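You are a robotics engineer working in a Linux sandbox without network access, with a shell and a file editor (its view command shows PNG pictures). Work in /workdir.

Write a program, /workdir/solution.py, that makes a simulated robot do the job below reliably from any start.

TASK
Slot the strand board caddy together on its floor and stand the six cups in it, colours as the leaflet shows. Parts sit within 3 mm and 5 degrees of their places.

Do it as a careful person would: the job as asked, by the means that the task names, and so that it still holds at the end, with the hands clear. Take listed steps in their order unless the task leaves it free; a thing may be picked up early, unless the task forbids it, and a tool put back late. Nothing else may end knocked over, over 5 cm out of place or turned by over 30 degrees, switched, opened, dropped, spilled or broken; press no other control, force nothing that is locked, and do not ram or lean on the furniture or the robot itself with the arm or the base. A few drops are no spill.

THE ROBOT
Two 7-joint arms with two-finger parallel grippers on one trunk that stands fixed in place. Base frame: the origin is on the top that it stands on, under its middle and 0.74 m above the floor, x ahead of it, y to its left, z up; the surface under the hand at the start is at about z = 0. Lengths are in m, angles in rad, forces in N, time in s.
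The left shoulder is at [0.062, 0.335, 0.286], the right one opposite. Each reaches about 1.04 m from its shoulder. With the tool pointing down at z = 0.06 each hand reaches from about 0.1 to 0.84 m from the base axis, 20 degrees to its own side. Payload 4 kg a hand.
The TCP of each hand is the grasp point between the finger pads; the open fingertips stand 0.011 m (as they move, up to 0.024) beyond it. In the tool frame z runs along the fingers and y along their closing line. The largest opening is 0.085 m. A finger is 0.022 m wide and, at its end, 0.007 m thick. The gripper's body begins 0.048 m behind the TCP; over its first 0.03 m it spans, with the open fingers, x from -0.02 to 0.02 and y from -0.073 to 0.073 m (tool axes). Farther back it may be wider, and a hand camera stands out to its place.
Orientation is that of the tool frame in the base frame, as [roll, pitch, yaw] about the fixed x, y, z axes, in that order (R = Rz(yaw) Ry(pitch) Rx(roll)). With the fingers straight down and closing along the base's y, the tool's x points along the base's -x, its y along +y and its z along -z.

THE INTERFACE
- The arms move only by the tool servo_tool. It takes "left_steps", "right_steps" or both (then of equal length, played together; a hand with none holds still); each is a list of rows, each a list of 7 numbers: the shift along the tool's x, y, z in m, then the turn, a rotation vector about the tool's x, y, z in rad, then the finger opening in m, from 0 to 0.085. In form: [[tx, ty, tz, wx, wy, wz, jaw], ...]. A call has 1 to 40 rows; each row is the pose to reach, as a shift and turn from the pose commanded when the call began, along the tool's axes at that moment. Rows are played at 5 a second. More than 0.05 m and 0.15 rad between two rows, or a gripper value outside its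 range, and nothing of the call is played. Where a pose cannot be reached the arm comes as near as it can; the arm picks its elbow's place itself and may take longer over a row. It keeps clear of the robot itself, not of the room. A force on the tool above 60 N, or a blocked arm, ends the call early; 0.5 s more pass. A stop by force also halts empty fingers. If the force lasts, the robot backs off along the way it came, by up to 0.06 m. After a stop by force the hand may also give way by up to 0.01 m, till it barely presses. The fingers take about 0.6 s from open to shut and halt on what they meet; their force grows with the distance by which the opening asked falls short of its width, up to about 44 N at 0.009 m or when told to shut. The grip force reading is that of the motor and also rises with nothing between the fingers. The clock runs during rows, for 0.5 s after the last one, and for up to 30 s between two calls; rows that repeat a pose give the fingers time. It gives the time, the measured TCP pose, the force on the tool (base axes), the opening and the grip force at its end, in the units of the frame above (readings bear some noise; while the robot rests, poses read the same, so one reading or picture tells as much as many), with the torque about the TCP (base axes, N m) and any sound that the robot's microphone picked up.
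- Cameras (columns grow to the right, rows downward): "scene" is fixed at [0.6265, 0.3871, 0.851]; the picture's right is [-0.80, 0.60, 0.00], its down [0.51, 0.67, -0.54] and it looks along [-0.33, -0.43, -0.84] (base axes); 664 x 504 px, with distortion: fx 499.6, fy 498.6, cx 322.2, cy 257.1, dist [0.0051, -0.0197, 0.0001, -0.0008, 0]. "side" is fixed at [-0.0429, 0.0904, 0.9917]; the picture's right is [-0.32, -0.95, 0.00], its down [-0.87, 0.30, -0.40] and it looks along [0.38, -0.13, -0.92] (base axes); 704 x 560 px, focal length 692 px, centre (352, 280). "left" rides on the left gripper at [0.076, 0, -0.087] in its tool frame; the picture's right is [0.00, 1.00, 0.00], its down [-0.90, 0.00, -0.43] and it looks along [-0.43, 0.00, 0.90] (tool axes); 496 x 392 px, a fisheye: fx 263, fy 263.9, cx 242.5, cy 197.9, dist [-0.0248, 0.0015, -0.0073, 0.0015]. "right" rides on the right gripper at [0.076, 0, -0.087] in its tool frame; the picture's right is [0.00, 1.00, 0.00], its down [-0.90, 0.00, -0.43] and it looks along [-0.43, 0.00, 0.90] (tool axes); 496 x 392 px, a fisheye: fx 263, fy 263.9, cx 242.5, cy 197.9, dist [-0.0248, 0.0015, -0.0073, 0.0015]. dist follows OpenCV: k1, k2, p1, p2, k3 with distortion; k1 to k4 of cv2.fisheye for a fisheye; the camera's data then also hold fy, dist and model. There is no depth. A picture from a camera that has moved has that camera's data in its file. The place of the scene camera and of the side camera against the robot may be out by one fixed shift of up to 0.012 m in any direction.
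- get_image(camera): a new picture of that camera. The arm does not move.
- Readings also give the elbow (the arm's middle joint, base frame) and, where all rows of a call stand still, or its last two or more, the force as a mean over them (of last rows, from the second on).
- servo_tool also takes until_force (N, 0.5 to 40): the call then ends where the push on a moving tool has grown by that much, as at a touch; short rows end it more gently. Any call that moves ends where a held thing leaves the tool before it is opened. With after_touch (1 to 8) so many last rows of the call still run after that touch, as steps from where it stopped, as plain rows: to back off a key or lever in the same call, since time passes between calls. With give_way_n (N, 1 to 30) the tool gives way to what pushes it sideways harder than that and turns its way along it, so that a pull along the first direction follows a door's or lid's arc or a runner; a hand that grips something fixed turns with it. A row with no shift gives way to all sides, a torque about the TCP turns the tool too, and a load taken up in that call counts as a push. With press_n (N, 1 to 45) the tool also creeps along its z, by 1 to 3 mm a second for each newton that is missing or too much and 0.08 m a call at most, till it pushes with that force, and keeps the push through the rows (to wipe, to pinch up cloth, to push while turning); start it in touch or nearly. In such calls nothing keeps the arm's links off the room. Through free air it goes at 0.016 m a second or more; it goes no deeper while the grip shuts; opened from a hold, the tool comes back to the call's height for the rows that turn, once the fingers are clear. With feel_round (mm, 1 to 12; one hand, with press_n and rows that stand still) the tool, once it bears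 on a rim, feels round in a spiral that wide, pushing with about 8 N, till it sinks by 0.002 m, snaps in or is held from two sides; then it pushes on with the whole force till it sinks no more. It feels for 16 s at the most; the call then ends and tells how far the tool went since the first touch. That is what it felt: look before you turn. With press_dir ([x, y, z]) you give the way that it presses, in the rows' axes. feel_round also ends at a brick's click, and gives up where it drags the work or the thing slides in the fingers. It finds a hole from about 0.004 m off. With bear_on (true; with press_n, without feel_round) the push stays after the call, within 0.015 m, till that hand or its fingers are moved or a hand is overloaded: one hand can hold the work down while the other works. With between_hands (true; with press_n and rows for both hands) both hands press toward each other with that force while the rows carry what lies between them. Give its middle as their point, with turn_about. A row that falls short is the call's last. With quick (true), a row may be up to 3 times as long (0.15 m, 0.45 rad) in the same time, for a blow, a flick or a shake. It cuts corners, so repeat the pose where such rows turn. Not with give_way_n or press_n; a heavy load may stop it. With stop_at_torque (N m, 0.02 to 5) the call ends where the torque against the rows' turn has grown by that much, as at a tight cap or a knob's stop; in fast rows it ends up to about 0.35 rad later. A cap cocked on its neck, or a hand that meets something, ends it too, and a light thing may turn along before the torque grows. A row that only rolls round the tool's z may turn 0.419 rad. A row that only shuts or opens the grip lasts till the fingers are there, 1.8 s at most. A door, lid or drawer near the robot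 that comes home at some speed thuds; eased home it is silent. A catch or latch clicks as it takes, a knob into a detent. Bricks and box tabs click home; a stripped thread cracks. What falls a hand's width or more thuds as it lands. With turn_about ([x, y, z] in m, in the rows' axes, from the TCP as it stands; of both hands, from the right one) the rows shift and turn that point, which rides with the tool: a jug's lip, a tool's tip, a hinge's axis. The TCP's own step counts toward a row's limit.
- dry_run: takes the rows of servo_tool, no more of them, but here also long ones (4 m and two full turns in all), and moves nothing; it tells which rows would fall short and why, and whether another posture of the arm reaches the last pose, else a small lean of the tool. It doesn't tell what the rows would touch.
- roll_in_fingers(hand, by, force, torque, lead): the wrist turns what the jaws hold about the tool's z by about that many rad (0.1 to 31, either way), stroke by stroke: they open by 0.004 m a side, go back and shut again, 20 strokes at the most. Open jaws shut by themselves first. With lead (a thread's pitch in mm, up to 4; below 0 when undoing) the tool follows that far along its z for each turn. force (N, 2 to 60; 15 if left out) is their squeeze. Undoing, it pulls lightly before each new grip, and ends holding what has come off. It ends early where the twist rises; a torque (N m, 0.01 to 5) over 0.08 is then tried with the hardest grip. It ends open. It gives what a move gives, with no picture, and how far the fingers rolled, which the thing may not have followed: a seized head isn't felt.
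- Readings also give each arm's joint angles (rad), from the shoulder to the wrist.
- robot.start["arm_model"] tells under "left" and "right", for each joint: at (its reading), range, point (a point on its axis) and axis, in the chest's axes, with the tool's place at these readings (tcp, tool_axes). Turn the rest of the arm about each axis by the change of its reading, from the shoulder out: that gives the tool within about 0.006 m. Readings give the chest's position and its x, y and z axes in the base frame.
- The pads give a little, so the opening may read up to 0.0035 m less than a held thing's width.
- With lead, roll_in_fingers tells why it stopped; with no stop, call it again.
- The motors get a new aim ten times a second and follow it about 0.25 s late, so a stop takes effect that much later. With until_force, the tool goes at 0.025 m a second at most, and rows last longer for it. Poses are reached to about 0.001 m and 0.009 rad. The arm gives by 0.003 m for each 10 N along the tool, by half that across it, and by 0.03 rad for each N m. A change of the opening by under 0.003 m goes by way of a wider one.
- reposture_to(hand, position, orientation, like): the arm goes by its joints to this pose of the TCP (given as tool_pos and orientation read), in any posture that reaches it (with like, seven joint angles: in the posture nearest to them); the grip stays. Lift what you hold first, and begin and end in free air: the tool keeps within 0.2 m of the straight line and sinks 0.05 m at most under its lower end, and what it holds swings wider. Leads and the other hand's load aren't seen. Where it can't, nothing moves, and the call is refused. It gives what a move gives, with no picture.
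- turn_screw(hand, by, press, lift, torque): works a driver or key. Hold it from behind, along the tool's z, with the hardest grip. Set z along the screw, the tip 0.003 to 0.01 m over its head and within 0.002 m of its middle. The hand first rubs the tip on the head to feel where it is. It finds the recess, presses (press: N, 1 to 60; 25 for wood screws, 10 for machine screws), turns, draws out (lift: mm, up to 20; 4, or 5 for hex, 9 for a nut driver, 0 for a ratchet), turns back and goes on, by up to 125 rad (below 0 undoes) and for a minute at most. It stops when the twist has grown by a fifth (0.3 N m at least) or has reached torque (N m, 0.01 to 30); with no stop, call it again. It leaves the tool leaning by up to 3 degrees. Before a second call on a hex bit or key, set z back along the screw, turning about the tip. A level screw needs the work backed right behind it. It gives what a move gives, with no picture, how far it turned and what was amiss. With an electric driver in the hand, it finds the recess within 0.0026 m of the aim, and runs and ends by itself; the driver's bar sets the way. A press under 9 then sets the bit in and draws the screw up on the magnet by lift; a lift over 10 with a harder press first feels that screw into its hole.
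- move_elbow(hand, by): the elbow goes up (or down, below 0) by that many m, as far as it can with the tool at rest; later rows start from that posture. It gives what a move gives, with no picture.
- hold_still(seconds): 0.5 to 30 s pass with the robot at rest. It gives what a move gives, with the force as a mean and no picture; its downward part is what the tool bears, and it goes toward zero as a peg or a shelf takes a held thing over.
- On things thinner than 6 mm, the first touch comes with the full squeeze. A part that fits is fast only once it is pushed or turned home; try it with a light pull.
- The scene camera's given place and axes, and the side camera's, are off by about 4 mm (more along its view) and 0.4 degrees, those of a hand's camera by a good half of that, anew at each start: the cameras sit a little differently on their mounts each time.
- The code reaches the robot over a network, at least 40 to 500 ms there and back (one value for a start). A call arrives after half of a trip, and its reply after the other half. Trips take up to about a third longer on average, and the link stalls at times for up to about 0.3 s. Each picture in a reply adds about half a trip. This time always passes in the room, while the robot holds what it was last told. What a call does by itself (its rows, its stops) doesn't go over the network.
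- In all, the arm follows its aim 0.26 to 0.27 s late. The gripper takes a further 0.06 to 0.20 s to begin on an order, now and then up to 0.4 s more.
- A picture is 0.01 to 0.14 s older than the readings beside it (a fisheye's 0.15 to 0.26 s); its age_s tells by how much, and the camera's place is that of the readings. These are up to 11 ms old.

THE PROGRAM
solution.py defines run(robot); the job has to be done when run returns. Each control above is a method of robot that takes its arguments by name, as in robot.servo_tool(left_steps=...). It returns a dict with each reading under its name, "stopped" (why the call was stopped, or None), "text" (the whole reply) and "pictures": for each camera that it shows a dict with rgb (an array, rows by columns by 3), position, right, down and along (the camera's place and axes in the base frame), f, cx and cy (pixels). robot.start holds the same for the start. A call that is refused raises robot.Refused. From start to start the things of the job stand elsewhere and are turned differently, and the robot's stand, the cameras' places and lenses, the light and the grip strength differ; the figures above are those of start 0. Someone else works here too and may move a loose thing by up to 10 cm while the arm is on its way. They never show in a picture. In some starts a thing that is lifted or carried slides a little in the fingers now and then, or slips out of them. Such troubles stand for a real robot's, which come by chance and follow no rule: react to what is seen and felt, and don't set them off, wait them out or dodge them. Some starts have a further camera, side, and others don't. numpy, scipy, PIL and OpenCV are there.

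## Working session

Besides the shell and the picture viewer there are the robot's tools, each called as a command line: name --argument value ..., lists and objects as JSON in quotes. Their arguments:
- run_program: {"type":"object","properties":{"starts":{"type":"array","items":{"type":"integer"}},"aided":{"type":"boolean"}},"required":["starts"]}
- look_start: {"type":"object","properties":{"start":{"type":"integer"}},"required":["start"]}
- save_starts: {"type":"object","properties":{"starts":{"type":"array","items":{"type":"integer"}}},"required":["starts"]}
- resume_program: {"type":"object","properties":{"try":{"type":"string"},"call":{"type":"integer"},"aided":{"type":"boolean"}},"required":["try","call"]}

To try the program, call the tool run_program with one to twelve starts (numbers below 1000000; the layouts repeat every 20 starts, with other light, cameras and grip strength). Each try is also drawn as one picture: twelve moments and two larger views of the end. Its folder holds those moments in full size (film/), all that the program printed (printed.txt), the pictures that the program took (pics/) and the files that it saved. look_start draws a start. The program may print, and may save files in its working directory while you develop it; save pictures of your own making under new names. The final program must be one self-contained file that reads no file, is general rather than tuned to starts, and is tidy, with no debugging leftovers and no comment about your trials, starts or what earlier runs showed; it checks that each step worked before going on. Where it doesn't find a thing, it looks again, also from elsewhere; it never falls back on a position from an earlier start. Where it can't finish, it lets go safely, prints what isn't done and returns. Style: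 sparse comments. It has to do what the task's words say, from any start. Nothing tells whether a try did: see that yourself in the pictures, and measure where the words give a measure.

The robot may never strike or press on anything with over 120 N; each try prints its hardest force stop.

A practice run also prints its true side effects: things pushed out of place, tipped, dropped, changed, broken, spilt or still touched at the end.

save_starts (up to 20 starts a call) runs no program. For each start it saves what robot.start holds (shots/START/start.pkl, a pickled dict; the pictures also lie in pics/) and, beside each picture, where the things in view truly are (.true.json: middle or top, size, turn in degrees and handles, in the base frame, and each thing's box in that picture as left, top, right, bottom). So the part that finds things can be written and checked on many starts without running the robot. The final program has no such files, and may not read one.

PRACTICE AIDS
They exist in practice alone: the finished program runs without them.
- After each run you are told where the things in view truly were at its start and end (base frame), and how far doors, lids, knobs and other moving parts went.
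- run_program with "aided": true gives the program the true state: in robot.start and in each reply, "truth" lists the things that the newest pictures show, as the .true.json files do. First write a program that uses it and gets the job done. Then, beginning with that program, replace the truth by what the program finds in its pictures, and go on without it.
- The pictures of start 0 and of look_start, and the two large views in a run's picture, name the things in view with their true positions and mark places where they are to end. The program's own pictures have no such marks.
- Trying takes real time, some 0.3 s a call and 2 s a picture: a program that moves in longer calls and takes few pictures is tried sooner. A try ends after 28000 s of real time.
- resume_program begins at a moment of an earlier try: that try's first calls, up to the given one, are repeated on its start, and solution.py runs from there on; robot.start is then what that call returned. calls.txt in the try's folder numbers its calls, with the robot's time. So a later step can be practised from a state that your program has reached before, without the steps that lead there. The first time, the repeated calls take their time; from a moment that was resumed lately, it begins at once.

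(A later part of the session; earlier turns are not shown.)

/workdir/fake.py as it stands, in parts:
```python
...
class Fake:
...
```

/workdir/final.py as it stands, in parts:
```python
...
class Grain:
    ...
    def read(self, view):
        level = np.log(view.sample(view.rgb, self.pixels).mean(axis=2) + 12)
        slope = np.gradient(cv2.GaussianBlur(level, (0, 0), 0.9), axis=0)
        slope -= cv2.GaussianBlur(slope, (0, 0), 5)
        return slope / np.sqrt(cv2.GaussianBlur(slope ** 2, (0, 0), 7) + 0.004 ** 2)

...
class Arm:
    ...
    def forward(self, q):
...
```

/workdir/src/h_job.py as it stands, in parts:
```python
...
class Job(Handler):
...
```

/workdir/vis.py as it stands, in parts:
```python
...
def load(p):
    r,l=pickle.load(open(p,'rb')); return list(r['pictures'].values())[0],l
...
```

run_program --starts '[346,347,349,350,351,352,353,355,356,357]'

```text
start 346: the program ran to its end; ended at 1290 s after 561 calls; force stops 0; side effects: none; picture: runs/049_start346/film.png
truly, at the start (base frame, m): caddy floor middle [0.203, -0.154, 0.006], turned 100.0 degrees; caddy side middle [0.15, 0.16, 0.034], turned -82.0 degrees; caddy side middle [0.257, 0.175, 0.034], turned -82.0 degrees; cross board middle [0.186, 0.165, 0.028], turned -82.0 degrees; cross board middle [0.222, 0.17, 0.028], turned -82.0 degrees; cross board middle [0.293, 0.18, 0.028], turned -82.0 degrees; cross board middle [0.329, 0.185, 0.028], turned -82.0 degrees; handle board middle [0.364, 0.189, 0.066], turned -82.0 degrees; red parts cup middle [0.302, -0.361, 0.031], turned -38.0 degrees; red parts cup middle [0.268, -0.497, 0.031], turned -113.0 degrees; yellow parts cup middle [0.177, -0.446, 0.031], turned -19.0 degrees; yellow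 parts cup middle [0.175, -0.34, 0.031], turned -12.0 degrees; blue parts cup middle [0.374, -0.196, 0.031], turned -144.0 degrees; blue parts cup middle [0.429, -0.496, 0.031], turned -41.0 degrees; caddy leaflet middle [0.563, -0.11, 0.133], turned -90.0 degrees; spacer sleeve middle [0.285, -0.565, 0.011], turned -90.0 degrees
truly, at the end (base frame, m): caddy floor middle [0.2, -0.15, 0.006], turned 100.0 degrees; caddy side middle [0.138, -0.161, 0.029], turned 100.0 degrees; caddy side middle [0.262, -0.139, 0.029], turned -80.0 degrees; cross board middle [0.183, -0.057, 0.034], turned -170.0 degrees; cross board middle [0.194, -0.119, 0.034], turned -170.0 degrees; cross board middle [0.216, -0.243, 0.034], turned -170.0 degrees; cross board middle [0.205, -0.181, 0.034], turned -170.0 degrees; handle board middle [0.199, -0.15, 0.072], turned 100.0 degrees; red parts cup middle [0.241, -0.207, 0.043], turned 10.0 degrees; red parts cup middle [0.157, -0.094, 0.043], turned 10.0 degrees; yellow parts cup middle [0.169, -0.156, 0.043], turned 10.0 degrees; yellow parts cup middle [0.232, -0.144, 0.043], turned 10.0 degrees; blue parts cup middle [0.219, -0.082, 0.043], turned -170.0 degrees; blue parts cup middle [0.18, -0.218, 0.043], turned 11.0 degrees; caddy leaflet middle [0.563, -0.11, 0.133], turned -90.0 degrees; slotted board holder middle [0.271, 0.18, 0.011], turned -82.0 degrees
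The caddy is together and the six cups stand in it.

start 347: the program ran to its end; ended at 741 s after 310 calls; force stops 0; side effects: none; picture: runs/049_start347/film.png
truly, at the start (base frame, m): caddy floor middle [0.327, -0.161, 0.006], turned -20.0 degrees; caddy side middle [0.271, 0.106, 0.034], turned -82.0 degrees; caddy side middle [0.378, 0.122, 0.034], turned -82.0 degrees; cross board middle [0.307, 0.111, 0.028], turned -82.0 degrees; cross board middle [0.342, 0.116, 0.028], turned -82.0 degrees; cross board middle [0.414, 0.127, 0.028], turned -82.0 degrees; cross board middle [0.449, 0.132, 0.028], turned -82.0 degrees; handle board middle [0.485, 0.137, 0.066], turned -82.0 degrees; red parts cup middle [0.196, -0.375, 0.031], turned -28.0 degrees; red parts cup middle [0.359, -0.428, 0.031], turned 18.0 degrees; yellow parts cup middle [0.413, -0.338, 0.031], turned -149.0 degrees; yellow parts cup middle [0.381, -0.525, 0.031], turned -61.0 degrees; blue parts cup middle [0.515, -0.358, 0.031], turned 172.0 degrees; blue parts cup middle [0.08, -0.49, 0.031], turned 159.0 degrees; caddy leaflet middle [0.679, -0.19, 0.133], turned -89.0 degrees; spacer sleeve middle [0.385, -0.615, 0.011], turned -90.0 degrees
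truly, at the end (base frame, m): caddy floor middle [0.329, -0.162, 0.006], turned -20.0 degrees; caddy side middle [0.351, -0.103, 0.029], turned -20.0 degrees; caddy side middle [0.308, -0.221, 0.029], turned -20.0 degrees; cross board middle [0.24, -0.13, 0.034], turned -110.0 degrees; cross board middle [0.3, -0.151, 0.034], turned -110.0 degrees; cross board middle [0.359, -0.173, 0.034], turned -110.0 degrees; cross board middle [0.418, -0.195, 0.034], turned -110.0 degrees; handle board middle [0.572, -0.51, 0.06], turned -20.0 degrees; red parts cup middle [0.196, -0.375, 0.031], turned -28.0 degrees; red parts cup middle [0.359, -0.428, 0.031], turned 18.0 degrees; yellow parts cup middle [0.413, -0.338, 0.031], turned -149.0 degrees; yellow parts cup middle [0.381, -0.525, 0.031], turned -61.0 degrees; blue parts cup middle [0.515, -0.358, 0.031], turned 172.0 degrees; blue parts cup middle [0.08, -0.49, 0.031], turned 159.0 degrees; spacer sleeve middle [0.385, -0.615, 0.011], turned -90.0 degrees; slotted board holder middle [0.377, 0.122, 0.011], turned -82.0 degrees
Stopped: the left arm was stopped on its way: stopped in row 4 (left hand): the arm was blocked (upper arm on something outside); the commanded pose is now the measured one.
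Not in place: handle board, yellow cup, yellow cup, blue cup, red cup, red cup, blue cup.

start 349: the program ran to its end; ended at 1213 s after 500 calls; force stops 0; side effects: none; picture: runs/049_start349/film.png
truly, at the start (base frame, m): caddy floor middle [0.233, -0.027, 0.006], turned -88.0 degrees; caddy side middle [0.19, 0.288, 0.034], turned -91.0 degrees; caddy side middle [0.298, 0.286, 0.034], turned -91.0 degrees; cross board middle [0.226, 0.287, 0.028], turned -91.0 degrees; cross board middle [0.262, 0.287, 0.028], turned -91.0 degrees; cross board middle [0.334, 0.286, 0.028], turned -91.0 degrees; cross board middle [0.37, 0.286, 0.028], turned -91.0 degrees; handle board middle [0.406, 0.285, 0.066], turned -91.0 degrees; red parts cup middle [0.041, -0.119, 0.031], turned -140.0 degrees; red parts cup middle [0.336, -0.216, 0.031], turned 42.0 degrees; yellow parts cup middle [0.394, -0.012, 0.031], turned 81.0 degrees; yellow parts cup middle [0.441, -0.39, 0.031], turned 91.0 degrees; blue parts cup middle [0.491, -0.241, 0.031], turned -8.0 degrees; blue parts cup middle [0.212, -0.247, 0.031], turned -102.0 degrees; caddy leaflet middle [0.568, 0.02, 0.133], turned -92.0 degrees; slotted board holder middle [0.298, 0.286, 0.011], turned -91.0 degrees
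truly, at the end (base frame, m): caddy floor middle [0.23, -0.026, 0.006], turned -88.0 degrees; caddy side middle [0.167, -0.028, 0.029], turned -88.0 degrees; caddy side middle [0.293, -0.024, 0.029], turned -88.0 degrees; cross board middle [0.231, -0.057, 0.034], turned -178.0 degrees; cross board middle [0.229, 0.006, 0.034], turned -178.0 degrees; cross board middle [0.227, 0.069, 0.034], turned -178.0 degrees; cross board middle [0.234, -0.12, 0.034], turned -178.0 degrees; handle board middle [0.23, -0.026, 0.072], turned -88.0 degrees; red parts cup middle [0.263, -0.088, 0.043], turned -178.0 degrees; red parts cup middle [0.197, 0.035, 0.043], turned 92.0 degrees; yellow parts cup middle [0.262, -0.025, 0.043], turned 92.0 degrees; yellow parts cup middle [0.198, -0.026, 0.043], turned 92.0 degrees; blue parts cup middle [0.259, 0.037, 0.043], turned -178.0 degrees; blue parts cup middle [0.201, -0.09, 0.043], turned -88.0 degrees; caddy leaflet middle [0.568, 0.02, 0.133], turned -92.0 degrees; slotted board holder middle [0.299, 0.287, 0.011], turned -91.0 degrees
The caddy is together and the six cups stand in it.

start 350: the program ran to its end; ended at 1316 s after 526 calls; force stops 0; side effects: none; picture: runs/049_start350/film.png
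truly, at the start (base frame, m): caddy floor middle [0.341, -0.124, 0.006], turned -100.0 degrees; caddy side middle [0.268, 0.234, 0.034], turned -109.0 degrees; caddy side middle [0.37, 0.199, 0.034], turned -109.0 degrees; cross board middle [0.302, 0.223, 0.028], turned -109.0 degrees; cross board middle [0.336, 0.211, 0.028], turned -109.0 degrees; cross board middle [0.404, 0.187, 0.028], turned -109.0 degrees; cross board middle [0.438, 0.175, 0.028], turned -109.0 degrees; handle board middle [0.472, 0.163, 0.066], turned -109.0 degrees; red parts cup middle [0.096, -0.201, 0.031], turned -170.0 degrees; red parts cup middle [0.558, -0.308, 0.031], turned 6.0 degrees; yellow parts cup middle [0.449, -0.373, 0.031], turned -99.0 degrees; yellow parts cup middle [0.526, -0.469, 0.031], turned 53.0 degrees; blue parts cup middle [0.509, -0.227, 0.031], turned -64.0 degrees; blue parts cup middle [0.321, -0.324, 0.031], turned -117.0 degrees; caddy leaflet middle [0.672, -0.035, 0.133], turned -89.0 degrees; slotted board holder middle [0.37, 0.199, 0.011], turned -109.0 degrees
truly, at the end (base frame, m): caddy floor middle [0.343, -0.126, 0.006], turned -99.0 degrees; caddy side middle [0.281, -0.117, 0.029], turned -99.0 degrees; caddy side middle [0.405, -0.137, 0.029], turned -99.0 degrees; cross board middle [0.338, -0.158, 0.034], turned 171.0 degrees; cross board middle [0.348, -0.096, 0.034], turned 171.0 degrees; cross board middle [0.329, -0.22, 0.034], turned 171.0 degrees; cross board middle [0.358, -0.033, 0.034], turned 171.0 degrees; handle board middle [0.343, -0.127, 0.072], turned -99.0 degrees; red parts cup middle [0.323, -0.059, 0.043], turned 171.0 degrees; red parts cup middle [0.364, -0.193, 0.043], turned 81.0 degrees; yellow parts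 cup middle [0.374, -0.133, 0.043], turned -99.0 degrees; yellow parts cup middle [0.311, -0.122, 0.043], turned 81.0 degrees; blue parts cup middle [0.301, -0.185, 0.043], turned -9.0 degrees; blue parts cup middle [0.385, -0.07, 0.043], turned -9.0 degrees; caddy leaflet middle [0.672, -0.035, 0.133], turned -89.0 degrees; slotted board holder middle [0.369, 0.199, 0.011], turned -109.0 degrees
The caddy is together and the six cups stand in it.

start 351: the program ran to its end; ended at 1283 s after 543 calls; force stops 0; side effects: none; picture: runs/049_start351/film.png
truly, at the start (base frame, m): caddy floor middle [0.388, 0.0, 0.006], turned 9.0 degrees; caddy side middle [0.195, 0.297, 0.034], turned -100.0 degrees; caddy side middle [0.301, 0.279, 0.034], turned -100.0 degrees; cross board middle [0.23, 0.291, 0.028], turned -100.0 degrees; cross board middle [0.266, 0.285, 0.028], turned -100.0 degrees; cross board middle [0.337, 0.272, 0.028], turned -100.0 degrees; cross board middle [0.372, 0.266, 0.028], turned -100.0 degrees; handle board middle [0.408, 0.26, 0.066], turned -100.0 degrees; red parts cup middle [0.202, -0.08, 0.031], turned 113.0 degrees; red parts cup middle [0.287, -0.162, 0.031], turned -37.0 degrees; yellow parts cup middle [0.366, -0.319, 0.031], turned 142.0 degrees; yellow parts cup middle [0.405, -0.227, 0.031], turned -34.0 degrees; blue parts cup middle [0.577, -0.291, 0.031], turned 77.0 degrees; blue parts cup middle [0.257, -0.26, 0.031], turned -129.0 degrees; caddy leaflet middle [0.657, 0.038, 0.133], turned -87.0 degrees; slotted board holder middle [0.301, 0.279, 0.011], turned -100.0 degrees
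truly, at the end (base frame, m): caddy floor middle [0.385, 0.003, 0.006], turned 10.0 degrees; caddy side middle [0.374, 0.065, 0.029], turned -170.0 degrees; caddy side middle [0.396, -0.059, 0.029], turned -170.0 degrees; cross board middle [0.292, -0.014, 0.034], turned -80.0 degrees; cross board middle [0.354, -0.003, 0.034], turned -80.0 degrees; cross board middle [0.416, 0.008, 0.034], turned -80.0 degrees; cross board middle [0.478, 0.02, 0.034], turned -80.0 degrees; handle board middle [0.385, 0.003, 0.072], turned 10.0 degrees; red parts cup middle [0.442, 0.045, 0.043], turned 100.0 degrees; red parts cup middle [0.328, -0.039, 0.043], turned -79.0 degrees; yellow parts cup middle [0.38, 0.033, 0.043], turned -170.0 degrees; yellow parts cup middle [0.39, -0.028, 0.043], turned 100.0 degrees; blue parts cup middle [0.319, 0.024, 0.043], turned 100.0 degrees; blue parts cup middle [0.452, -0.017, 0.043], turned -170.0 degrees; caddy leaflet middle [0.657, 0.038, 0.133], turned -87.0 degrees; slotted board holder middle [0.303, 0.278, 0.011], turned -100.0 degrees
The caddy is together and the six cups stand in it.

start 352: the program ran to its end; ended at 1237 s after 509 calls; force stops 0; side effects: none; picture: runs/049_start352/film.png
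truly, at the start (base frame, m): caddy floor middle [0.157, -0.149, 0.006], turned 178.0 degrees; caddy side middle [0.148, 0.085, 0.034], turned -75.0 degrees; caddy side middle [0.252, 0.113, 0.034], turned -75.0 degrees; cross board middle [0.183, 0.094, 0.028], turned -75.0 degrees; cross board middle [0.218, 0.104, 0.028], turned -75.0 degrees; cross board middle [0.287, 0.123, 0.028], turned -75.0 degrees; cross board middle [0.322, 0.132, 0.028], turned -75.0 degrees; handle board middle [0.357, 0.141, 0.066], turned -75.0 degrees; red parts cup middle [0.39, -0.15, 0.031], turned 149.0 degrees; red parts cup middle [0.411, -0.38, 0.031], turned -27.0 degrees; yellow parts cup middle [0.165, -0.344, 0.031], turned -99.0 degrees; yellow parts cup middle [0.38, -0.55, 0.031], turned 0.0 degrees; blue parts cup middle [0.174, -0.447, 0.031], turned 150.0 degrees; blue parts cup middle [0.275, -0.361, 0.031], turned -95.0 degrees; caddy leaflet middle [0.568, -0.115, 0.133], turned -92.0 degrees; spacer sleeve middle [0.285, -0.565, 0.011], turned -90.0 degrees
truly, at the end (base frame, m): caddy floor middle [0.19, -0.153, 0.006], turned 177.0 degrees; caddy side middle [0.187, -0.216, 0.029], turned -3.0 degrees; caddy side middle [0.193, -0.091, 0.029], turned 177.0 degrees; cross board middle [0.159, -0.152, 0.034], turned -93.0 degrees; cross board middle [0.222, -0.155, 0.034], turned -93.0 degrees; cross board middle [0.285, -0.158, 0.034], turned -93.0 degrees; cross board middle [0.096, -0.149, 0.034], turned -93.0 degrees; handle board middle [0.19, -0.154, 0.072], turned 177.0 degrees; red parts cup middle [0.127, -0.182, 0.043], turned 177.0 degrees; red parts cup middle [0.254, -0.124, 0.043], turned -3.0 degrees; yellow parts cup middle [0.19, -0.184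, 0.043], turned 177.0 degrees; yellow parts cup middle [0.192, -0.123, 0.043], turned 87.0 degrees; blue parts cup middle [0.253, -0.188, 0.043], turned -92.0 degrees; blue parts cup middle [0.13, -0.118, 0.043], turned -93.0 degrees; slotted board holder middle [0.253, 0.113, 0.011], turned -75.0 degrees; caddy leaflet middle [0.568, -0.115, 0.133], turned -92.0 degrees
The caddy is together and the six cups stand in it.

start 353: the program ran to its end; ended at 1320 s after 555 calls; force stops 0; side effects: none; picture: runs/049_start353/film.png
truly, at the start (base frame, m): caddy floor middle [0.374, -0.137, 0.006], turned -94.0 degrees; caddy side middle [0.253, 0.17, 0.034], turned -68.0 degrees; caddy side middle [0.353, 0.21, 0.034], turned -68.0 degrees; cross board middle [0.287, 0.183, 0.028], turned -68.0 degrees; cross board middle [0.32, 0.197, 0.028], turned -68.0 degrees; cross board middle [0.387, 0.224, 0.028], turned -68.0 degrees; cross board middle [0.42, 0.237, 0.028], turned -68.0 degrees; handle board middle [0.454, 0.251, 0.066], turned -68.0 degrees; red parts cup middle [0.226, -0.082, 0.031], turned 47.0 degrees; red parts cup middle [0.19, -0.311, 0.031], turned 81.0 degrees; yellow parts cup middle [0.518, -0.373, 0.031], turned -143.0 degrees; yellow parts cup middle [0.432, -0.352, 0.031], turned 108.0 degrees; blue parts cup middle [0.511, -0.104, 0.031], turned 92.0 degrees; blue parts cup middle [0.29, -0.349, 0.031], turned 114.0 degrees; caddy leaflet middle [0.673, -0.082, 0.133], turned -88.0 degrees; slotted board holder middle [0.353, 0.21, 0.011], turned -68.0 degrees
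truly, at the end (base frame, m): caddy floor middle [0.376, -0.134, 0.006], turned -94.0 degrees; caddy side middle [0.313, -0.13, 0.029], turned -94.0 degrees; caddy side middle [0.439, -0.138, 0.029], turned -94.0 degrees; cross board middle [0.374, -0.165, 0.034], turned -4.0 degrees; cross board middle [0.378, -0.102, 0.034], turned -4.0 degrees; cross board middle [0.382, -0.039, 0.034], turned -4.0 degrees; cross board middle [0.37, -0.228, 0.034], turned -4.0 degrees; handle board middle [0.375, -0.134, 0.072], turned -94.0 degrees; red parts cup middle [0.403, -0.199, 0.043], turned -3.0 degrees; red parts cup middle [0.348, -0.068, 0.043], turned 176.0 degrees; yellow parts cup middle [0.345, -0.132, 0.043], turned -94.0 degrees; yellow parts cup middle [0.408, -0.135, 0.043], turned 87.0 degrees; blue parts cup middle [0.34, -0.195, 0.043], turned 87.0 degrees; blue parts cup middle [0.41, -0.073, 0.043], turned 86.0 degrees; caddy leaflet middle [0.673, -0.082, 0.133], turned -88.0 degrees; slotted board holder middle [0.354, 0.211, 0.011], turned -68.0 degrees
The caddy is together and the six cups stand in it.

start 355: the program ran to its end; ended at 1096 s after 466 calls; force stops 0; side effects: none; picture: runs/049_start355/film.png
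truly, at the start (base frame, m): caddy floor middle [0.354, -0.094, 0.006], turned -91.0 degrees; caddy side middle [0.225, 0.262, 0.034], turned -109.0 degrees; caddy side middle [0.327, 0.226, 0.034], turned -109.0 degrees; cross board middle [0.259, 0.25, 0.028], turned -109.0 degrees; cross board middle [0.293, 0.238, 0.028], turned -109.0 degrees; cross board middle [0.361, 0.214, 0.028], turned -109.0 degrees; cross board middle [0.395, 0.202, 0.028], turned -109.0 degrees; handle board middle [0.428, 0.19, 0.066], turned -109.0 degrees; red parts cup middle [0.164, -0.114, 0.031], turned 58.0 degrees; red parts cup middle [0.44, -0.305, 0.031], turned 114.0 degrees; yellow parts cup middle [0.353, -0.267, 0.031], turned 104.0 degrees; yellow parts cup middle [0.385, -0.399, 0.031], turned -178.0 degrees; blue parts cup middle [0.495, -0.144, 0.031], turned 123.0 degrees; blue parts cup middle [0.204, -0.345, 0.031], turned 170.0 degrees; caddy leaflet middle [0.664, -0.122, 0.133], turned -92.0 degrees; slotted board holder middle [0.327, 0.226, 0.011], turned -109.0 degrees
truly, at the end (base frame, m): caddy floor middle [0.354, -0.095, 0.006], turned -91.0 degrees; caddy side middle [0.291, -0.095, 0.029], turned -91.0 degrees; caddy side middle [0.417, -0.096, 0.029], turned -91.0 degrees; cross board middle [0.354, -0.19, 0.034], turned 179.0 degrees; cross board middle [0.354, -0.127, 0.034], turned 179.0 degrees; cross board middle [0.355, -0.064, 0.034], turned 180.0 degrees; cross board middle [0.356, -0.001, 0.034], turned 179.0 degrees; handle board middle [0.355, -0.095, 0.072], turned -91.0 degrees; red parts cup middle [0.385, -0.159, 0.043], turned 0.0 degrees; red parts cup middle [0.324, -0.032, 0.043], turned 180.0 degrees; yellow parts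 cup middle [0.385, -0.096, 0.043], turned 89.0 degrees; yellow parts cup middle [0.322, -0.096, 0.043], turned -90.0 degrees; blue parts cup middle [0.387, -0.033, 0.043], turned 90.0 degrees; blue parts cup middle [0.322, -0.157, 0.043], turned 0.0 degrees; caddy leaflet middle [0.664, -0.122, 0.133], turned -92.0 degrees; slotted board holder middle [0.327, 0.226, 0.011], turned -109.0 degrees
The caddy is together and the six cups stand in it.

start 356: the program ran to its end; ended at 504 s after 220 calls; force stops 0; side effects: cd handle is still touched; picture: runs/049_start356/film.png
truly, at the start (base frame, m): caddy floor middle [0.3, -0.07, 0.006], turned -167.0 degrees; caddy side middle [0.171, 0.23, 0.034], turned -104.0 degrees; caddy side middle [0.276, 0.204, 0.034], turned -104.0 degrees; cross board middle [0.206, 0.221, 0.028], turned -104.0 degrees; cross board middle [0.241, 0.213, 0.028], turned -104.0 degrees; cross board middle [0.311, 0.195, 0.028], turned -104.0 degrees; cross board middle [0.346, 0.187, 0.028], turned -104.0 degrees; handle board middle [0.381, 0.178, 0.066], turned -104.0 degrees; red parts cup middle [0.488, -0.376, 0.031], turned 136.0 degrees; red parts cup middle [0.005, -0.212, 0.031], turned 175.0 degrees; yellow parts cup middle [0.399, -0.243, 0.031], turned 12.0 degrees; yellow parts cup middle [0.41, -0.5, 0.031], turned -36.0 degrees; blue parts cup middle [0.277, -0.263, 0.031], turned 49.0 degrees; blue parts cup middle [0.079, -0.106, 0.031], turned 132.0 degrees; caddy leaflet middle [0.562, -0.034, 0.133], turned -88.0 degrees; slotted board holder middle [0.276, 0.204, 0.011], turned -104.0 degrees
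truly, at the end (base frame, m): caddy floor middle [0.3, -0.071, 0.006], turned -167.0 degrees; caddy side middle [0.285, -0.009, 0.029], turned -167.0 degrees; caddy side middle [0.315, -0.132, 0.029], turned -167.0 degrees; cross board middle [0.392, -0.049, 0.034], turned -76.0 degrees; cross board middle [0.331, -0.064, 0.034], turned -76.0 degrees; cross board middle [0.27, -0.078, 0.034], turned -76.0 degrees; cross board middle [0.208, -0.092, 0.034], turned -76.0 degrees; handle board middle [0.129, 0.236, 0.07], turned -105.0 degrees; red parts cup middle [0.488, -0.376, 0.031], turned 136.0 degrees; red parts cup middle [0.005, -0.212, 0.031], turned 175.0 degrees; yellow parts cup middle [0.399, -0.243, 0.031], turned 12.0 degrees; yellow parts cup middle [0.41, -0.5, 0.031], turned -36.0 degrees; blue parts cup middle [0.277, -0.263, 0.031], turned 49.0 degrees; blue parts cup middle [0.079, -0.106, 0.031], turned 132.0 degrees; slotted board holder middle [0.276, 0.204, 0.011], turned -104.0 degrees
Stopped: no arm can bring the handle board to its place.
Not in place: handle board, yellow cup, yellow cup, blue cup, red cup, red cup, blue cup.

start 357: the program ran to its end; ended at 1205 s after 501 calls; force stops 0; side effects: none; picture: runs/049_start357/film.png
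truly, at the start (base frame, m): caddy floor middle [0.33, -0.015, 0.006], turned 59.0 degrees; caddy side middle [0.262, 0.365, 0.034], turned -108.0 degrees; caddy side middle [0.364, 0.332, 0.034], turned -108.0 degrees; cross board middle [0.296, 0.354, 0.028], turned -108.0 degrees; cross board middle [0.33, 0.343, 0.028], turned -108.0 degrees; cross board middle [0.399, 0.32, 0.028], turned -108.0 degrees; cross board middle [0.433, 0.309, 0.028], turned -108.0 degrees; handle board middle [0.467, 0.298, 0.066], turned -108.0 degrees; red parts cup middle [0.21, -0.328, 0.031], turned -42.0 degrees; red parts cup middle [0.294, -0.348, 0.031], turned 166.0 degrees; yellow parts cup middle [0.373, -0.212, 0.031], turned -58.0 degrees; yellow parts cup middle [0.512, -0.011, 0.031], turned 6.0 degrees; blue parts cup middle [0.55, -0.234, 0.031], turned -161.0 degrees; blue parts cup middle [0.512, -0.357, 0.031], turned 24.0 degrees; caddy leaflet middle [0.667, 0.071, 0.133], turned -91.0 degrees; slotted board holder middle [0.364, 0.332, 0.011], turned -108.0 degrees
truly, at the end (base frame, m): caddy floor middle [0.33, -0.016, 0.006], turned 58.0 degrees; caddy side middle [0.277, 0.016, 0.029], turned -122.0 degrees; caddy side middle [0.384, -0.05, 0.029], turned -122.0 degrees; cross board middle [0.347, 0.01, 0.034], turned 148.0 degrees; cross board middle [0.314, -0.044, 0.034], turned 148.0 degrees; cross board middle [0.281, -0.097, 0.034], turned 148.0 degrees; cross board middle [0.38, 0.063, 0.034], turned 148.0 degrees; handle board middle [0.33, -0.017, 0.072], turned -122.0 degrees; red parts cup middle [0.336, 0.054, 0.043], turned -32.0 degrees; red parts cup middle [0.325, -0.086, 0.043], turned 148.0 degrees; yellow parts cup middle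 [0.303, 0.0, 0.043], turned -32.0 degrees; yellow parts cup middle [0.357, -0.033, 0.043], turned 59.0 degrees; blue parts cup middle [0.271, -0.053, 0.043], turned -121.0 degrees; blue parts cup middle [0.39, 0.021, 0.043], turned 59.0 degrees; caddy leaflet middle [0.667, 0.071, 0.133], turned -91.0 degrees
The caddy is together and the six cups stand in it.
```

```bash
cd /workdir; for s in 347 356; do echo "--- $s"; sed -n '/NOTE toppled/,$p' runs/049_start$s/log.txt | grep -v "keep#\|guess\|look#" | cut -c1-210 | head -60; done; grep -c "w 0.062" runs/049_*/log.txt
```

```text
--- 347
404 NOTE toppled the handle 1.0 0.29158271650314854
404 == left handle board [   0.     0.   108.3 3141.6    0.     0. ] to [ 329.2 -162.5   12.     0.     0.  -342.9] w 0.009
407 refind rack [0.3 0.5 0.  0.  0.  1.1] 1.5648885165014197
411 refind rack [-0.3 -0.2  0.   0.   0.   0.6] 1.5150318028225005
416 down err [ 0.1  1.   0.2 -0.6  0.  -3. ] aim [ 0.  0. -0.] F [ 0.1 -0.6 -0.2] M [-0.02 -0.01 -0.02] op 21.7 
418 shut err [ 0.1  0.9  0.1  1.6 -0.  -3. ] aim [ 0.  0. -0.] F [-0.3  0.3  0.2] M [-0.02 -0.03 -0.02] op 0.2 
422 == left handle board [   2.1    0.   109.8 3130.3   -0.  -266.7] to [ 329.2 -162.5   12.     0.     0.  -342.9] w 0.009
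425 refind rack [ 0.2 -0.1  0.   0.   0.   0.1] 1.599332916406087
429 refind rack [0.1 0.  0.  0.  0.  0.3] 1.5023539048855503
434 down err [ 0.6 -0.  -0.2  1.  -1.   2.4] aim [-0.  0. -0.] F [ 1.1 -0.6 -0.3] M [ 0.01  0.   -0.02] op 22.2 
436 shut err [ 0.6 -0.  -0.2  1.  -1.   2.4] aim [-0.  0. -0.] F [-0.2 -0.   0.4] M [-0.02  0.02 -0.01] op 0.0 
441 == left handle board [  -2.1    0.   109.8 3130.3    0.   266.7] to [ 329.2 -162.5   12.     0.     0.  -342.9] w 0.009
443 refind rack [-0.2 -0.1  0.   0.   0.  -0.9] 1.5280038943126808
447 refind rack [-0.  -0.1  0.   0.   0.   0.4] 1.5035346222638617
451 down err [0.5 0.2 1.4 1.4 1.  1. ] aim [ 0.  0. -0.] F [-0.  -0.3 -0.1] M [0.   0.01 0.02] op 22.2 
453 shut err [0.5 0.2 1.4 1.4 1.  1. ] aim [ 0.  0. -0.] F [-0.1  0.3 -0.4] M [-0.    0.03 -0.01] op 0.1 
459 == right handle board [  -0.    -0.   108.3    0.  3141.6    0. ] to [ 329.2 -162.5   12.     0.     0.  2798.7] w 0.009
475 refind rack [ 1.   0.2  0.   0.   0.  -2.9] 1.5374270533925616
479 refind rack [ 0.   0.3  0.   0.   0.  -1. ] 1.5159660737550185
483 down err [-0.4  0.6 -0.1 -0.6 -4.   0.7] aim [ 0.  0. -0.] F [-0.   0.2  0.1] M [ 0.04  0.03 -0.02] op 21.9 
485 shut err [-0.4  0.7 -0.2 -0.6 -4.   0.7] aim [ 0.  0. -0.] F [ 0.5  0.4 -0.3] M [-0.01 -0.01 -0.01] op 0.3 
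512 NOTE found handle board 1.50 [191.  96.   4.] [-0.99 -0.15  0.  ] spot [271. 106.  30.]
512 == right handle board [   18.5    24.3   110.   -311.3  2060.  -2060. ] to [ 600.   240.     0.     0.     0.  2009.5] w 0.01999999999999999
552 down err [ 0.3 -1.1  0.9 -1.2  1.2 -3.1] aim [ 0.  0. -0.] F [0.2 0.6 0. ] M [-0.02 -0.01  0.01] op 30.3 
553 shut err [ 0.3 -1.4  0.4  2.4  1.2  1.7] aim [ 0.  0. -0.] F [ 0.4 -1.1  0.1] M [-0.03  0.08 -0.04] op 19.8 
557 lifted err [  1.9 -11.6  -0.4   4.4   1.2   1.7] aim [  1.7 -11.9  -0.5] F [0.7 0.2 1.6] M [ 0.07 -0.04  0.04] op 19.8 
569    cup h -0.0 [0.7 0.4 2.6]
574 == left handle board [  -0.    -0.   108.3    0.  3141.6    0. ] to [ 328.9 -162.1   12.     0.     0.  2794.9] w 0.009
631 refind rack [ 4.2 -0.9  0.   0.   0.   1.1] 1.5543851614380582
631 NOTE found handle board 1.63 [609. 255.   4.] [0.89 0.46 0.  ] spot [600. 240.  30.]
631 == left handle board [ -103.     18.8    22.      0.   2221.4 -2221.4] to [438.8  36.7 277.6 767.  205.5 496.2] w 0.044
631 == right handle board [   0.     0.   108.3 3141.6    0.     0. ] to [ 328.9 -162.1   12.     0.     0.  -346.7] w 0.009
661 down err [-0.8 -0.5  0.3 -2.5 -4.6 -0.7] aim [ 0.  0. -0.] F [-0.8 -0.7  0.3] M [ 0.01 -0.   -0.01] op 55.6 
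663 shut err [-0.7 -0.5  0.1 -2.5 -2.6 -0.7] aim [ 0.  0. -0.] F [-0.5  0.1 -1. ] M [ 0.05 -0.02 -0.02] op 43.8 
666 lifted err [-1.5 -0.3  0.5 -2.5 -1.6 -0.7] aim [ 0. -0.  0.] F [-0.2 -0.4 -0.5] M [-0.05  0.09 -0.02] op 43.8 
   joints differ [-0.96  0.09 -1.71  2.2  -0.64  0.25  2.47] expected [-0.74 -0.08 -1.33  2.2  -1.09  0.43  2.89]
688 NOTE pivoted 0.0 [-0.3 -0.6  0.2  1.3  3.3  3. ]
696 down err [-0.4 -1.  -1.3  1.8  2.4  3.7] aim [ 0.  0. -0.] F [-0.   0.2 -0.1] M [0.01 0.03 0.01] op 22.3 
698 shut err [-0.5 -0.3 -0.6 -0.3 -2.5 -1.2] aim [ 0.  0. -0.] F [ 0.9 -0.4  0.5] M [0.01 0.06 0.01] op 9.0 
701 STOP stopped in row 7 (left hand): the arm was blocked (upper arm on something outside); the commanded pose is now the measured one op 55.8 [338.4  -1.3 319.6]
703 lifted err [ 0.  53.1 52.2 -0.3 -3.3 -2. ] aim [ 0.3 53.1 53. ] F [-0.5 -0.  -1.1] M [-0.04  0.   -0.  ] op 9.0 
708 NOTE withdraw left [  338.2    -1.7   320.1  -684.8  2653.2 -1060.3] [-1.41  0.15 -2.17  2.2  -0.32  0.31  2.19]
711 STOP stopped in row 3 (left hand): the arm was blocked (upper arm on something outside); the commanded pose is now the measured one op 55.8 [334.7  -5.2 331.4]
711 NOTE recover the left arm was stopped on its way: stopped in row 3 (left hand): the arm was blocked (upper arm on something outside); the commanded pose is now the measured one
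714 NOTE withdraw left [  334.9    -5.1   331.6  -668.   2664.5 -1030.6] [-1.5   0.15 -2.28  2.15 -0.22  0.38  2.08]
717 STOP stopped in row 4 (left hand): the arm was blocked (upper arm on something outside); the commanded pose is now the measured one op 55.8 [331.   -8.4 343.1]
717 TROUBLE the left arm was stopped on its way: stopped in row 4 (left hand): the arm was blocked (upper arm on something outside); the commanded pose is now the measured one stopped in row 4 (left hand): the 
CHECKPOINT tNone t 717.4
733    cup h 0.9 [-0.7  0.2  0.5]
741 MEM 297 (-1, -1)
--- 356
390 NOTE toppled the handle 1.0 0.2441845125581624
390 == right handle board [  -0.    -0.   108.3    0.  3141.6    0. ] to [  299.8   -70.7    12.     -0.     -0.  -2906.9] w 0.009
390 NOTE recover there is no way to the handle board
392 NOTE withdraw right [ 147.4  235.9  273.1 2394.3 1880.5  126.7] [ 1.47  0.67 -0.03  1.01  0.14  1.48 -0.18]
   joints differ [ 0.34  0.31  0.41  1.24 -0.15  1.74  0.19] expected [ 0.56  0.11  0.48  1.39 -0.05  1.65  0.06]
402 NOTE retrace 16 17 [  463.7  -286.5   393.7 -3083.5  -242.8   171.6] [ 0.34  0.31  0.41  1.24 -0.15  1.74  0.19]
412 NOTE reposture right [ 0.35  0.11  0.23  1.38 -0.02  1.66  0.03] [ 0.32  0.11  0.2   1.39 -0.02  1.65  0.03]
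412 == right handle board [    2.1    -0.    109.8    -0.  -2971.6    -0. ] to [  299.8   -70.7    12.     -0.     -0.  -2906.9] w 0.009
417 refind rack [   3.6    4.1    0.     0.     0.  1570.4] 1.2993901979974403
417 == right handle board [   0.     0.   108.3 3141.6    0.     0. ] to [299.8 -70.7  12.    0.    0.  234.7] w 0.009
423 refind rack [   -4.1     3.6     0.     -0.     -0.  -1571.9] 1.5785330727953677
423 == right handle board [    2.1    -0.    109.8    -0.  -2971.6    -0. ] to [  299.8   -70.7    12.     -0.     -0.  -2906.9] w 0.009
429 refind rack [   3.9    4.5    0.     0.     0.  1572.1] 1.282194031023154
454 refind rack [  -4.     4.     0.     0.     0.  1570.8] 1.545980962453728
454 NOTE found handle board 1.47 [129. 236.  71.] [-0.63  0.17  0.76] spot [253.  94.  30.]
482 refind rack [-0.   2.5  0.   0.   0.  -1.5] 1.4551804670912951
482 NOTE found handle board 1.91 [129. 236.  71.] [-0.63  0.17  0.76] spot [129. 236.  30.]
482    push option [-0.26 -0.97] 0.03 -3.68 32
482    push option [ 0.97 -0.26] 0.03 -3.53 40
482    push option [-0.26 -0.97] 0.055 -3.33 32
482    push option [ 0.97 -0.26] 0.055 -3.12 40
482 TROUBLE no arm can bring the handle board to its place None
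CHECKPOINT tNone t 481.8
504 MEM 296 (-1, -1)
runs/049_start346/log.txt:0
runs/049_start347/log.txt:0
runs/049_start349/log.txt:2
runs/049_start350/log.txt:1
runs/049_start351/log.txt:2
runs/049_start352/log.txt:0
runs/049_start353/log.txt:0
runs/049_start355/log.txt:0
runs/049_start356/log.txt:0
runs/049_start357/log.txt:1
```

View /workdir/runs/049_start347/film.png

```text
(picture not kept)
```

```bash
cd /workdir && grep -h "blocked" runs/*/log.txt -H | cut -c1-150 | grep STOP | awk -F: '{print $1}' | uniq -c; cat > /tmp/v.py <<'E'
exec(open('t60.py').read())
import json,glob
j=json.load(open('runs/049_start347/pics/000_scene.json')); print({k:j[k] for k in j if k in('position','along')})
job=Job(Fake(_pk.load(open('shots/7/start.pkl','rb')))); a=job.arms[0]
for q in ([-0.96,0.09,-1.71,2.2,-0.64,0.25,2.47],[-1.41,0.15,-2.17,2.2,-0.32,0.31,2.19],[-1.5,0.15,-2.28,2.15,-0.22,0.38,2.08],a.park_joints):
    T,p,_=a.forward(np.array(q)); print('elbow',p[3].round(3),'wrist',p[5].round(3),'cam dist',np.linalg.norm(p[3]-j['position']).round(3))
print(a.shoulder,a.park_joints.round(2))
for s in range(20):
    d=_pk.load(open(f'shots/{s}/start.pkl','rb')); job=Job(Fake(d)); print(s,np.round(d['pictures']['scene']['position'],2),np.round(d['pictures']['side']['position'],2) if 'side' in d['pictures'] else '',job.arms[0].shoulder.round(3),job.walls.round(2))
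E
python /tmp/v.py; head -1 runs/049_start347/log.txt
```

```text
      1 runs/016_start6/log.txt
      3 runs/049_start347/log.txt
{'position': [-0.0484, 0.2908, 0.8834], 'along': [0.3889, -0.4563, -0.8003]}
elbow [0.068 0.363 0.706] wrist [0.24  0.171 0.525] cam dist 0.224
elbow [0.054 0.389 0.703] wrist [0.23  0.184 0.542] cam dist 0.23
elbow [0.048 0.389 0.703] wrist [0.229 0.176 0.559] cam dist 0.227
elbow [0.03  0.347 0.705] wrist [0.257 0.3   0.918] cam dist 0.203
[0.06   0.3298 0.2859] [ 0.36 -0.08  0.17  0.91  0.04  1.06 -0.02]
0 [0.63 0.39 0.85] [-0.04  0.09  0.99] [0.06  0.33  0.286] [0.68 0.44]
1 [ 0.23 -0.78  0.73] [-0.    0.11  1.06] [0.06  0.33  0.286] [0.68 0.47]
2 [ 0.29 -1.18  0.85] [0.04 0.1  1.02] [0.06  0.33  0.286] [0.68 0.44]
3 [-0.14  0.3   0.8 ] [ 0.17 -0.18  1.05] [0.06  0.33  0.286] [0.68 0.44]
4 [-0.35 -0.96  0.83] [0.13 0.08 1.02] [0.06  0.33  0.286] [0.68 0.44]
5 [ 0.25 -0.73  0.64] [ 0.06 -0.02  1.05] [0.06  0.33  0.286] [0.68 0.5 ]
6 [ 0.21 -0.91  0.6 ] [-0.35 -1.4   1.03] [0.06  0.33  0.286] [0.68 0.44]
7 [-0.03  0.25  0.92] [ 0.27 -0.46  1.4 ] [0.06  0.33  0.286] [0.68 0.44]
8 [ 0.3  -0.65  0.75] [ 0.06 -0.06  1.03] [0.06  0.33  0.286] [0.68 0.44]
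9 [-0.85 -1.33  1.46] [-0.08  0.14  1.  ] [0.06  0.33  0.286] [0.68 0.46]
10 [-0.1   0.33  0.88] [0.64 0.24 1.36] [0.06  0.33  0.286] [0.68 0.44]
11 [ 0.35 -1.02  0.84] [0.13 0.15 1.04] [0.06  0.33  0.286] [0.68 0.52]
12 [ 0.27 -0.94  0.72] [0.04 0.06 1.06] [0.06  0.33  0.286] [0.68 0.44]
13 [ 0.29 -0.77  0.68] [0.06 0.13 1.04] [0.06  0.33  0.286] [0.68 0.45]
14 [-0.13 -0.36  0.65] [0.13 0.3  1.1 ] [0.06  0.33  0.286] [0.68 0.73]
15 [ 0.44 -0.72  0.66] [ 0.01 -0.18  0.98] [0.06  0.33  0.286] [0.68 0.44]
16 [-0.65 -1.69  1.48] [-0.05  0.22  1.06] [0.06  0.33  0.286] [0.68 0.44]
17 [ 0.48 -1.37  1.05] [-0.04  0.06  1.02] [0.06  0.33  0.286] [0.68 0.57]
18 [0.66 0.22 0.81] [ 0.07 -0.65  0.85] [0.06  0.33  0.286] [0.68 0.44]
19 [-0.56 -0.85  1.52] [ 0.04 -0.06  1.1 ] [0.06  0.33  0.286] [0.68 0.44]
21 NOTE reposture right [ 0.35  0.11  0.24  1.38 -0.03  1.66  0.04] [ 0.32  0.11  0.2   1.39 -0.02  1.65  0.03]
```

View /workdir/runs/049_start356/film.png

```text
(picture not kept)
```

```bash
cd /workdir && for d in runs/049_*; do echo "$d"; grep -h "NOTE\|STOP\|TROUBLE" $d/log.txt | grep -v "reposture\|NOTE dropped\|held thing left\|slipped out\|pivoted 0.0\|rack end" | cut -c1-120 | head -12; done | head -90; grep -h "NOTE withdraw" runs/0[34]*/log.txt | cut -c1-150 | head -20
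```

```text
runs/049_start346
424 NOTE toppled the handle 1.0 0.25345507366401465
480 NOTE found handle board 1.69 [ 65. 149.   4.] [-0.99 -0.15  0.  ] spot [148. 160.  30.]
505 NOTE nudge [-0.15  0.99  0.  ] [-5. 37.  1.] [ 0.1 -0.4  0.5]
530 NOTE found handle board 1.66 [47. 88.  4.] [-0.99 -0.17  0.  ] spot [ 65. 149.  30.]
570 NOTE nudge [0.99 0.17 0.  ] [37.  6. -1.] [-0.9 -1.8  0.9]
600 NOTE found handle board 1.66 [70. 90.  4.] [-1.   -0.06 -0.  ] spot [47. 88. 30.]
623 NOTE nudge [1.   0.06 0.  ] [26. -0. -0.] [0.3 0.5 0.6]
646 NOTE found handle board 1.45 [91. 93.  5.] [-0.99 -0.14 -0.  ] spot [70. 90. 30.]
825 NOTE found yellow cup 1.93 [ 203. -342.   31.] [ 0.01 -0.01  1.  ] spot [ 225. -254.   30.]
1120 NOTE found red cup 1.44 [  74. -452.   35.] [-0.69 -0.62  0.37] spot [ 296. -225.   30.]
1147 NOTE found red cup 1.94 [  72. -453.   32.] [0.01 0.01 1.  ] spot [  74. -452.   30.]
runs/049_start347
404 NOTE toppled the handle 1.0 0.29158271650314854
512 NOTE found handle board 1.50 [191.  96.   4.] [-0.99 -0.15  0.  ] spot [271. 106.  30.]
631 NOTE found handle board 1.63 [609. 255.   4.] [0.89 0.46 0.  ] spot [600. 240.  30.]
701 STOP stopped in row 7 (left hand): the arm was blocked (upper arm on something outside); the commanded pose is now t
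708 NOTE withdraw left [  338.2    -1.7   320.1  -684.8  2653.2 -1060.3] [-1.41  0.15 -2.17  2.2  -0.32  0.31  2.19]
711 STOP stopped in row 3 (left hand): the arm was blocked (upper arm on something outside); the commanded pose is now t
711 NOTE recover the left arm was stopped on its way: stopped in row 3 (left hand): the arm was blocked (upper arm on so
714 NOTE withdraw left [  334.9    -5.1   331.6  -668.   2664.5 -1030.6] [-1.5   0.15 -2.28  2.15 -0.22  0.38  2.08]
717 STOP stopped in row 4 (left hand): the arm was blocked (upper arm on something outside); the commanded pose is now t
717 TROUBLE the left arm was stopped on its way: stopped in row 4 (left hand): the arm was blocked (upper arm on somethi
runs/049_start349
427 NOTE toppled the handle -1.0 0.22877408425761073
435 NOTE recover the rack is not to be seen
457 NOTE recover the rack is not to be seen
478 NOTE recover the rack is not to be seen
503 NOTE recover the rack is not to be seen
525 NOTE found handle board 1.84 [267. 287.  27.] [ 1.   -0.02  0.01] spot [190. 288.  30.]
742 NOTE found yellow cup 1.90 [ 525. -339.   25.] [0.97 0.25 0.04] spot [ 441. -354.   30.]
951 NOTE found blue cup 1.79 [218. 131.  26.] [-0.97  0.23  0.03] spot [309.  35.  30.]
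runs/049_start350
452 NOTE toppled the handle -1.0 0.2836067303843287
551 NOTE found handle board 1.80 [339. 210.  27.] [ 0.95 -0.32  0.  ] spot [266. 233.  30.]
940 NOTE found red cup 1.91 [ 526. -218.   32.] [-0.  0.  1.] spot [ 534. -268.   30.]
1142 NOTE found blue cup 1.83 [527. -69.  25.] [1.   0.02 0.02] spot [420. -72.  30.]
runs/049_start351
430 NOTE toppled the handle -1.0 0.23035864126385958
439 NOTE recover the rack is not to be seen
460 NOTE recover the rack is not to be seen
482 NOTE recover the rack is not to be seen
507 NOTE recover the rack is not to be seen
527 NOTE found handle board 1.85 [272. 286.  27.] [ 0.99 -0.16  0.01] spot [196. 297.  30.]
706 NOTE found yellow cup 1.88 [ 405. -178.   25.] [0.45 0.89 0.03] spot [ 412. -162.   30.]
1009 NOTE found red cup 1.93 [ 148. -160.   25.] [-0.68  0.74  0.04] spot [ 330. -110.   30.]
1037 NOTE found red cup 1.87 [ 148. -159.   25.] [-0.69  0.72  0.02] spot [ 148. -160.   30.]
runs/049_start352
20 NOTE half way
141 NOTE slid [-37.5   1.   -1.8   1.    4.    0. ] [-1.4  0.   0.7]
388 NOTE toppled the handle -1.0 0.250772376577496
412 NOTE recover the rack is not to be seen
447 NOTE recover the rack is not to be seen
493 NOTE recover the rack is not to be seen
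526 NOTE recover the rack is not to be seen
557 NOTE found handle board 1.60 [223. 106.  27.] [0.97 0.26 0.01] spot [149.  85.  30.]
830 NOTE found blue cup 1.93 [ 134. -188.   81.] [ 0.94 -0.04  0.33] spot [ 117. -133.   30.]
964 NOTE recover there is no way to the place of the red cup
1120 NOTE found blue cup 1.89 [ 189. -378.   31.] [-0.  0.  1.] spot [ 255. -351.   30.]
1161 NOTE recover there is no way to the place of the blue cup
runs/049_start353
399 NOTE toppled the handle -1.0 0.2442489807649027
424 NOTE recover the rack is not to be seen
458 NOTE recover the rack is not to be seen
503 NOTE recover the rack is not to be seen
538 NOTE recover the rack is not to be seen
571 NOTE found handle board 1.85 [325. 200.  26.] [0.93 0.38 0.01] spot [254. 170.  30.]
796 NOTE found yellow cup 1.82 [ 353. -347.   25.] [-0.95 -0.3   0.04] spot [ 438. -317.   30.]
813 NOTE nudge [ 0.3  -0.95  0.  ] [ 10. -36.  -0.] [ 0.   0.3 -0.2]
843 NOTE found yellow cup 1.88 [ 365. -373.   25.] [-0.86 -0.5   0.02] spot [ 353. -347.   30.]
1067 NOTE found red cup 1.88 [ 154. -268.   31.] [ 0.01 -0.02  1.  ] spot [ 193. -287.   30.]
1094 NOTE half way
1097 NOTE half way
runs/049_start355
394 NOTE toppled the handle -1.0 0.25912746575480555
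419 NOTE recover the rack is not to be seen
454 NOTE recover the rack is not to be seen
489 NOTE recover the rack is not to be seen
524 NOTE recover the rack is not to be seen
557 NOTE found handle board 1.68 [297. 236.  27.] [ 0.95 -0.32  0.01] spot [225. 261.  30.]
740 NOTE found yellow cup 1.90 [470. -88.  31.] [-0.   -0.01  1.  ] spot [403. -95.  30.]
965 NOTE found red cup 1.82 [ 501. -258.   26.] [-0.38 -0.92  0.02] spot [ 423. -160.   30.]
runs/049_start356
390 NOTE toppled the handle 1.0 0.2441845125581624
390 NOTE recover there is no way to the handle board
392 NOTE withdraw right [ 147.4  235.9  273.1 2394.3 1880.5  126.7] [ 1.47  0.67 -0.03  1.01  0.14  1.48 -0.18]
402 NOTE retrace 16 17 [  463.7  -286.5   393.7 -3083.5  -242.8   171.6] [ 0.34  0.31  0.41  1.24 -0.15  1.74  0.19]
454 NOTE found handle board 1.47 [129. 236.  71.] [-0.63  0.17  0.76] spot [253.  94.  30.]
482 NOTE found handle board 1.91 [129. 236.  71.] [-0.63  0.17  0.76] spot [129. 236.  30.]
482 TROUBLE no arm can bring the handle board to its place None
134 NOTE withdraw left [  151.9   627.2   144.2 -1662.   2663.9   -10.4] [-1.95  0.39 -0.85  2.15  0.41  0.77  2.86]
632 NOTE withdraw right [  268.5    35.1   353.3 -2314.9  -617.1 -1549.7] [ 2.96  0.78  1.98  2.4  -0.54  0.04 -0.22]
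708 NOTE withdraw left [  338.2    -1.7   320.1  -684.8  2653.2 -1060.3] [-1.41  0.15 -2.17  2.2  -0.32  0.31  2.19]
714 NOTE withdraw left [  334.9    -5.1   331.6  -668.   2664.5 -1030.6] [-1.5   0.15 -2.28  2.15 -0.22  0.38  2.08]
392 NOTE withdraw right [ 147.4  235.9  273.1 2394.3 1880.5  126.7] [ 1.47  0.67 -0.03  1.01  0.14  1.48 -0.18]
```

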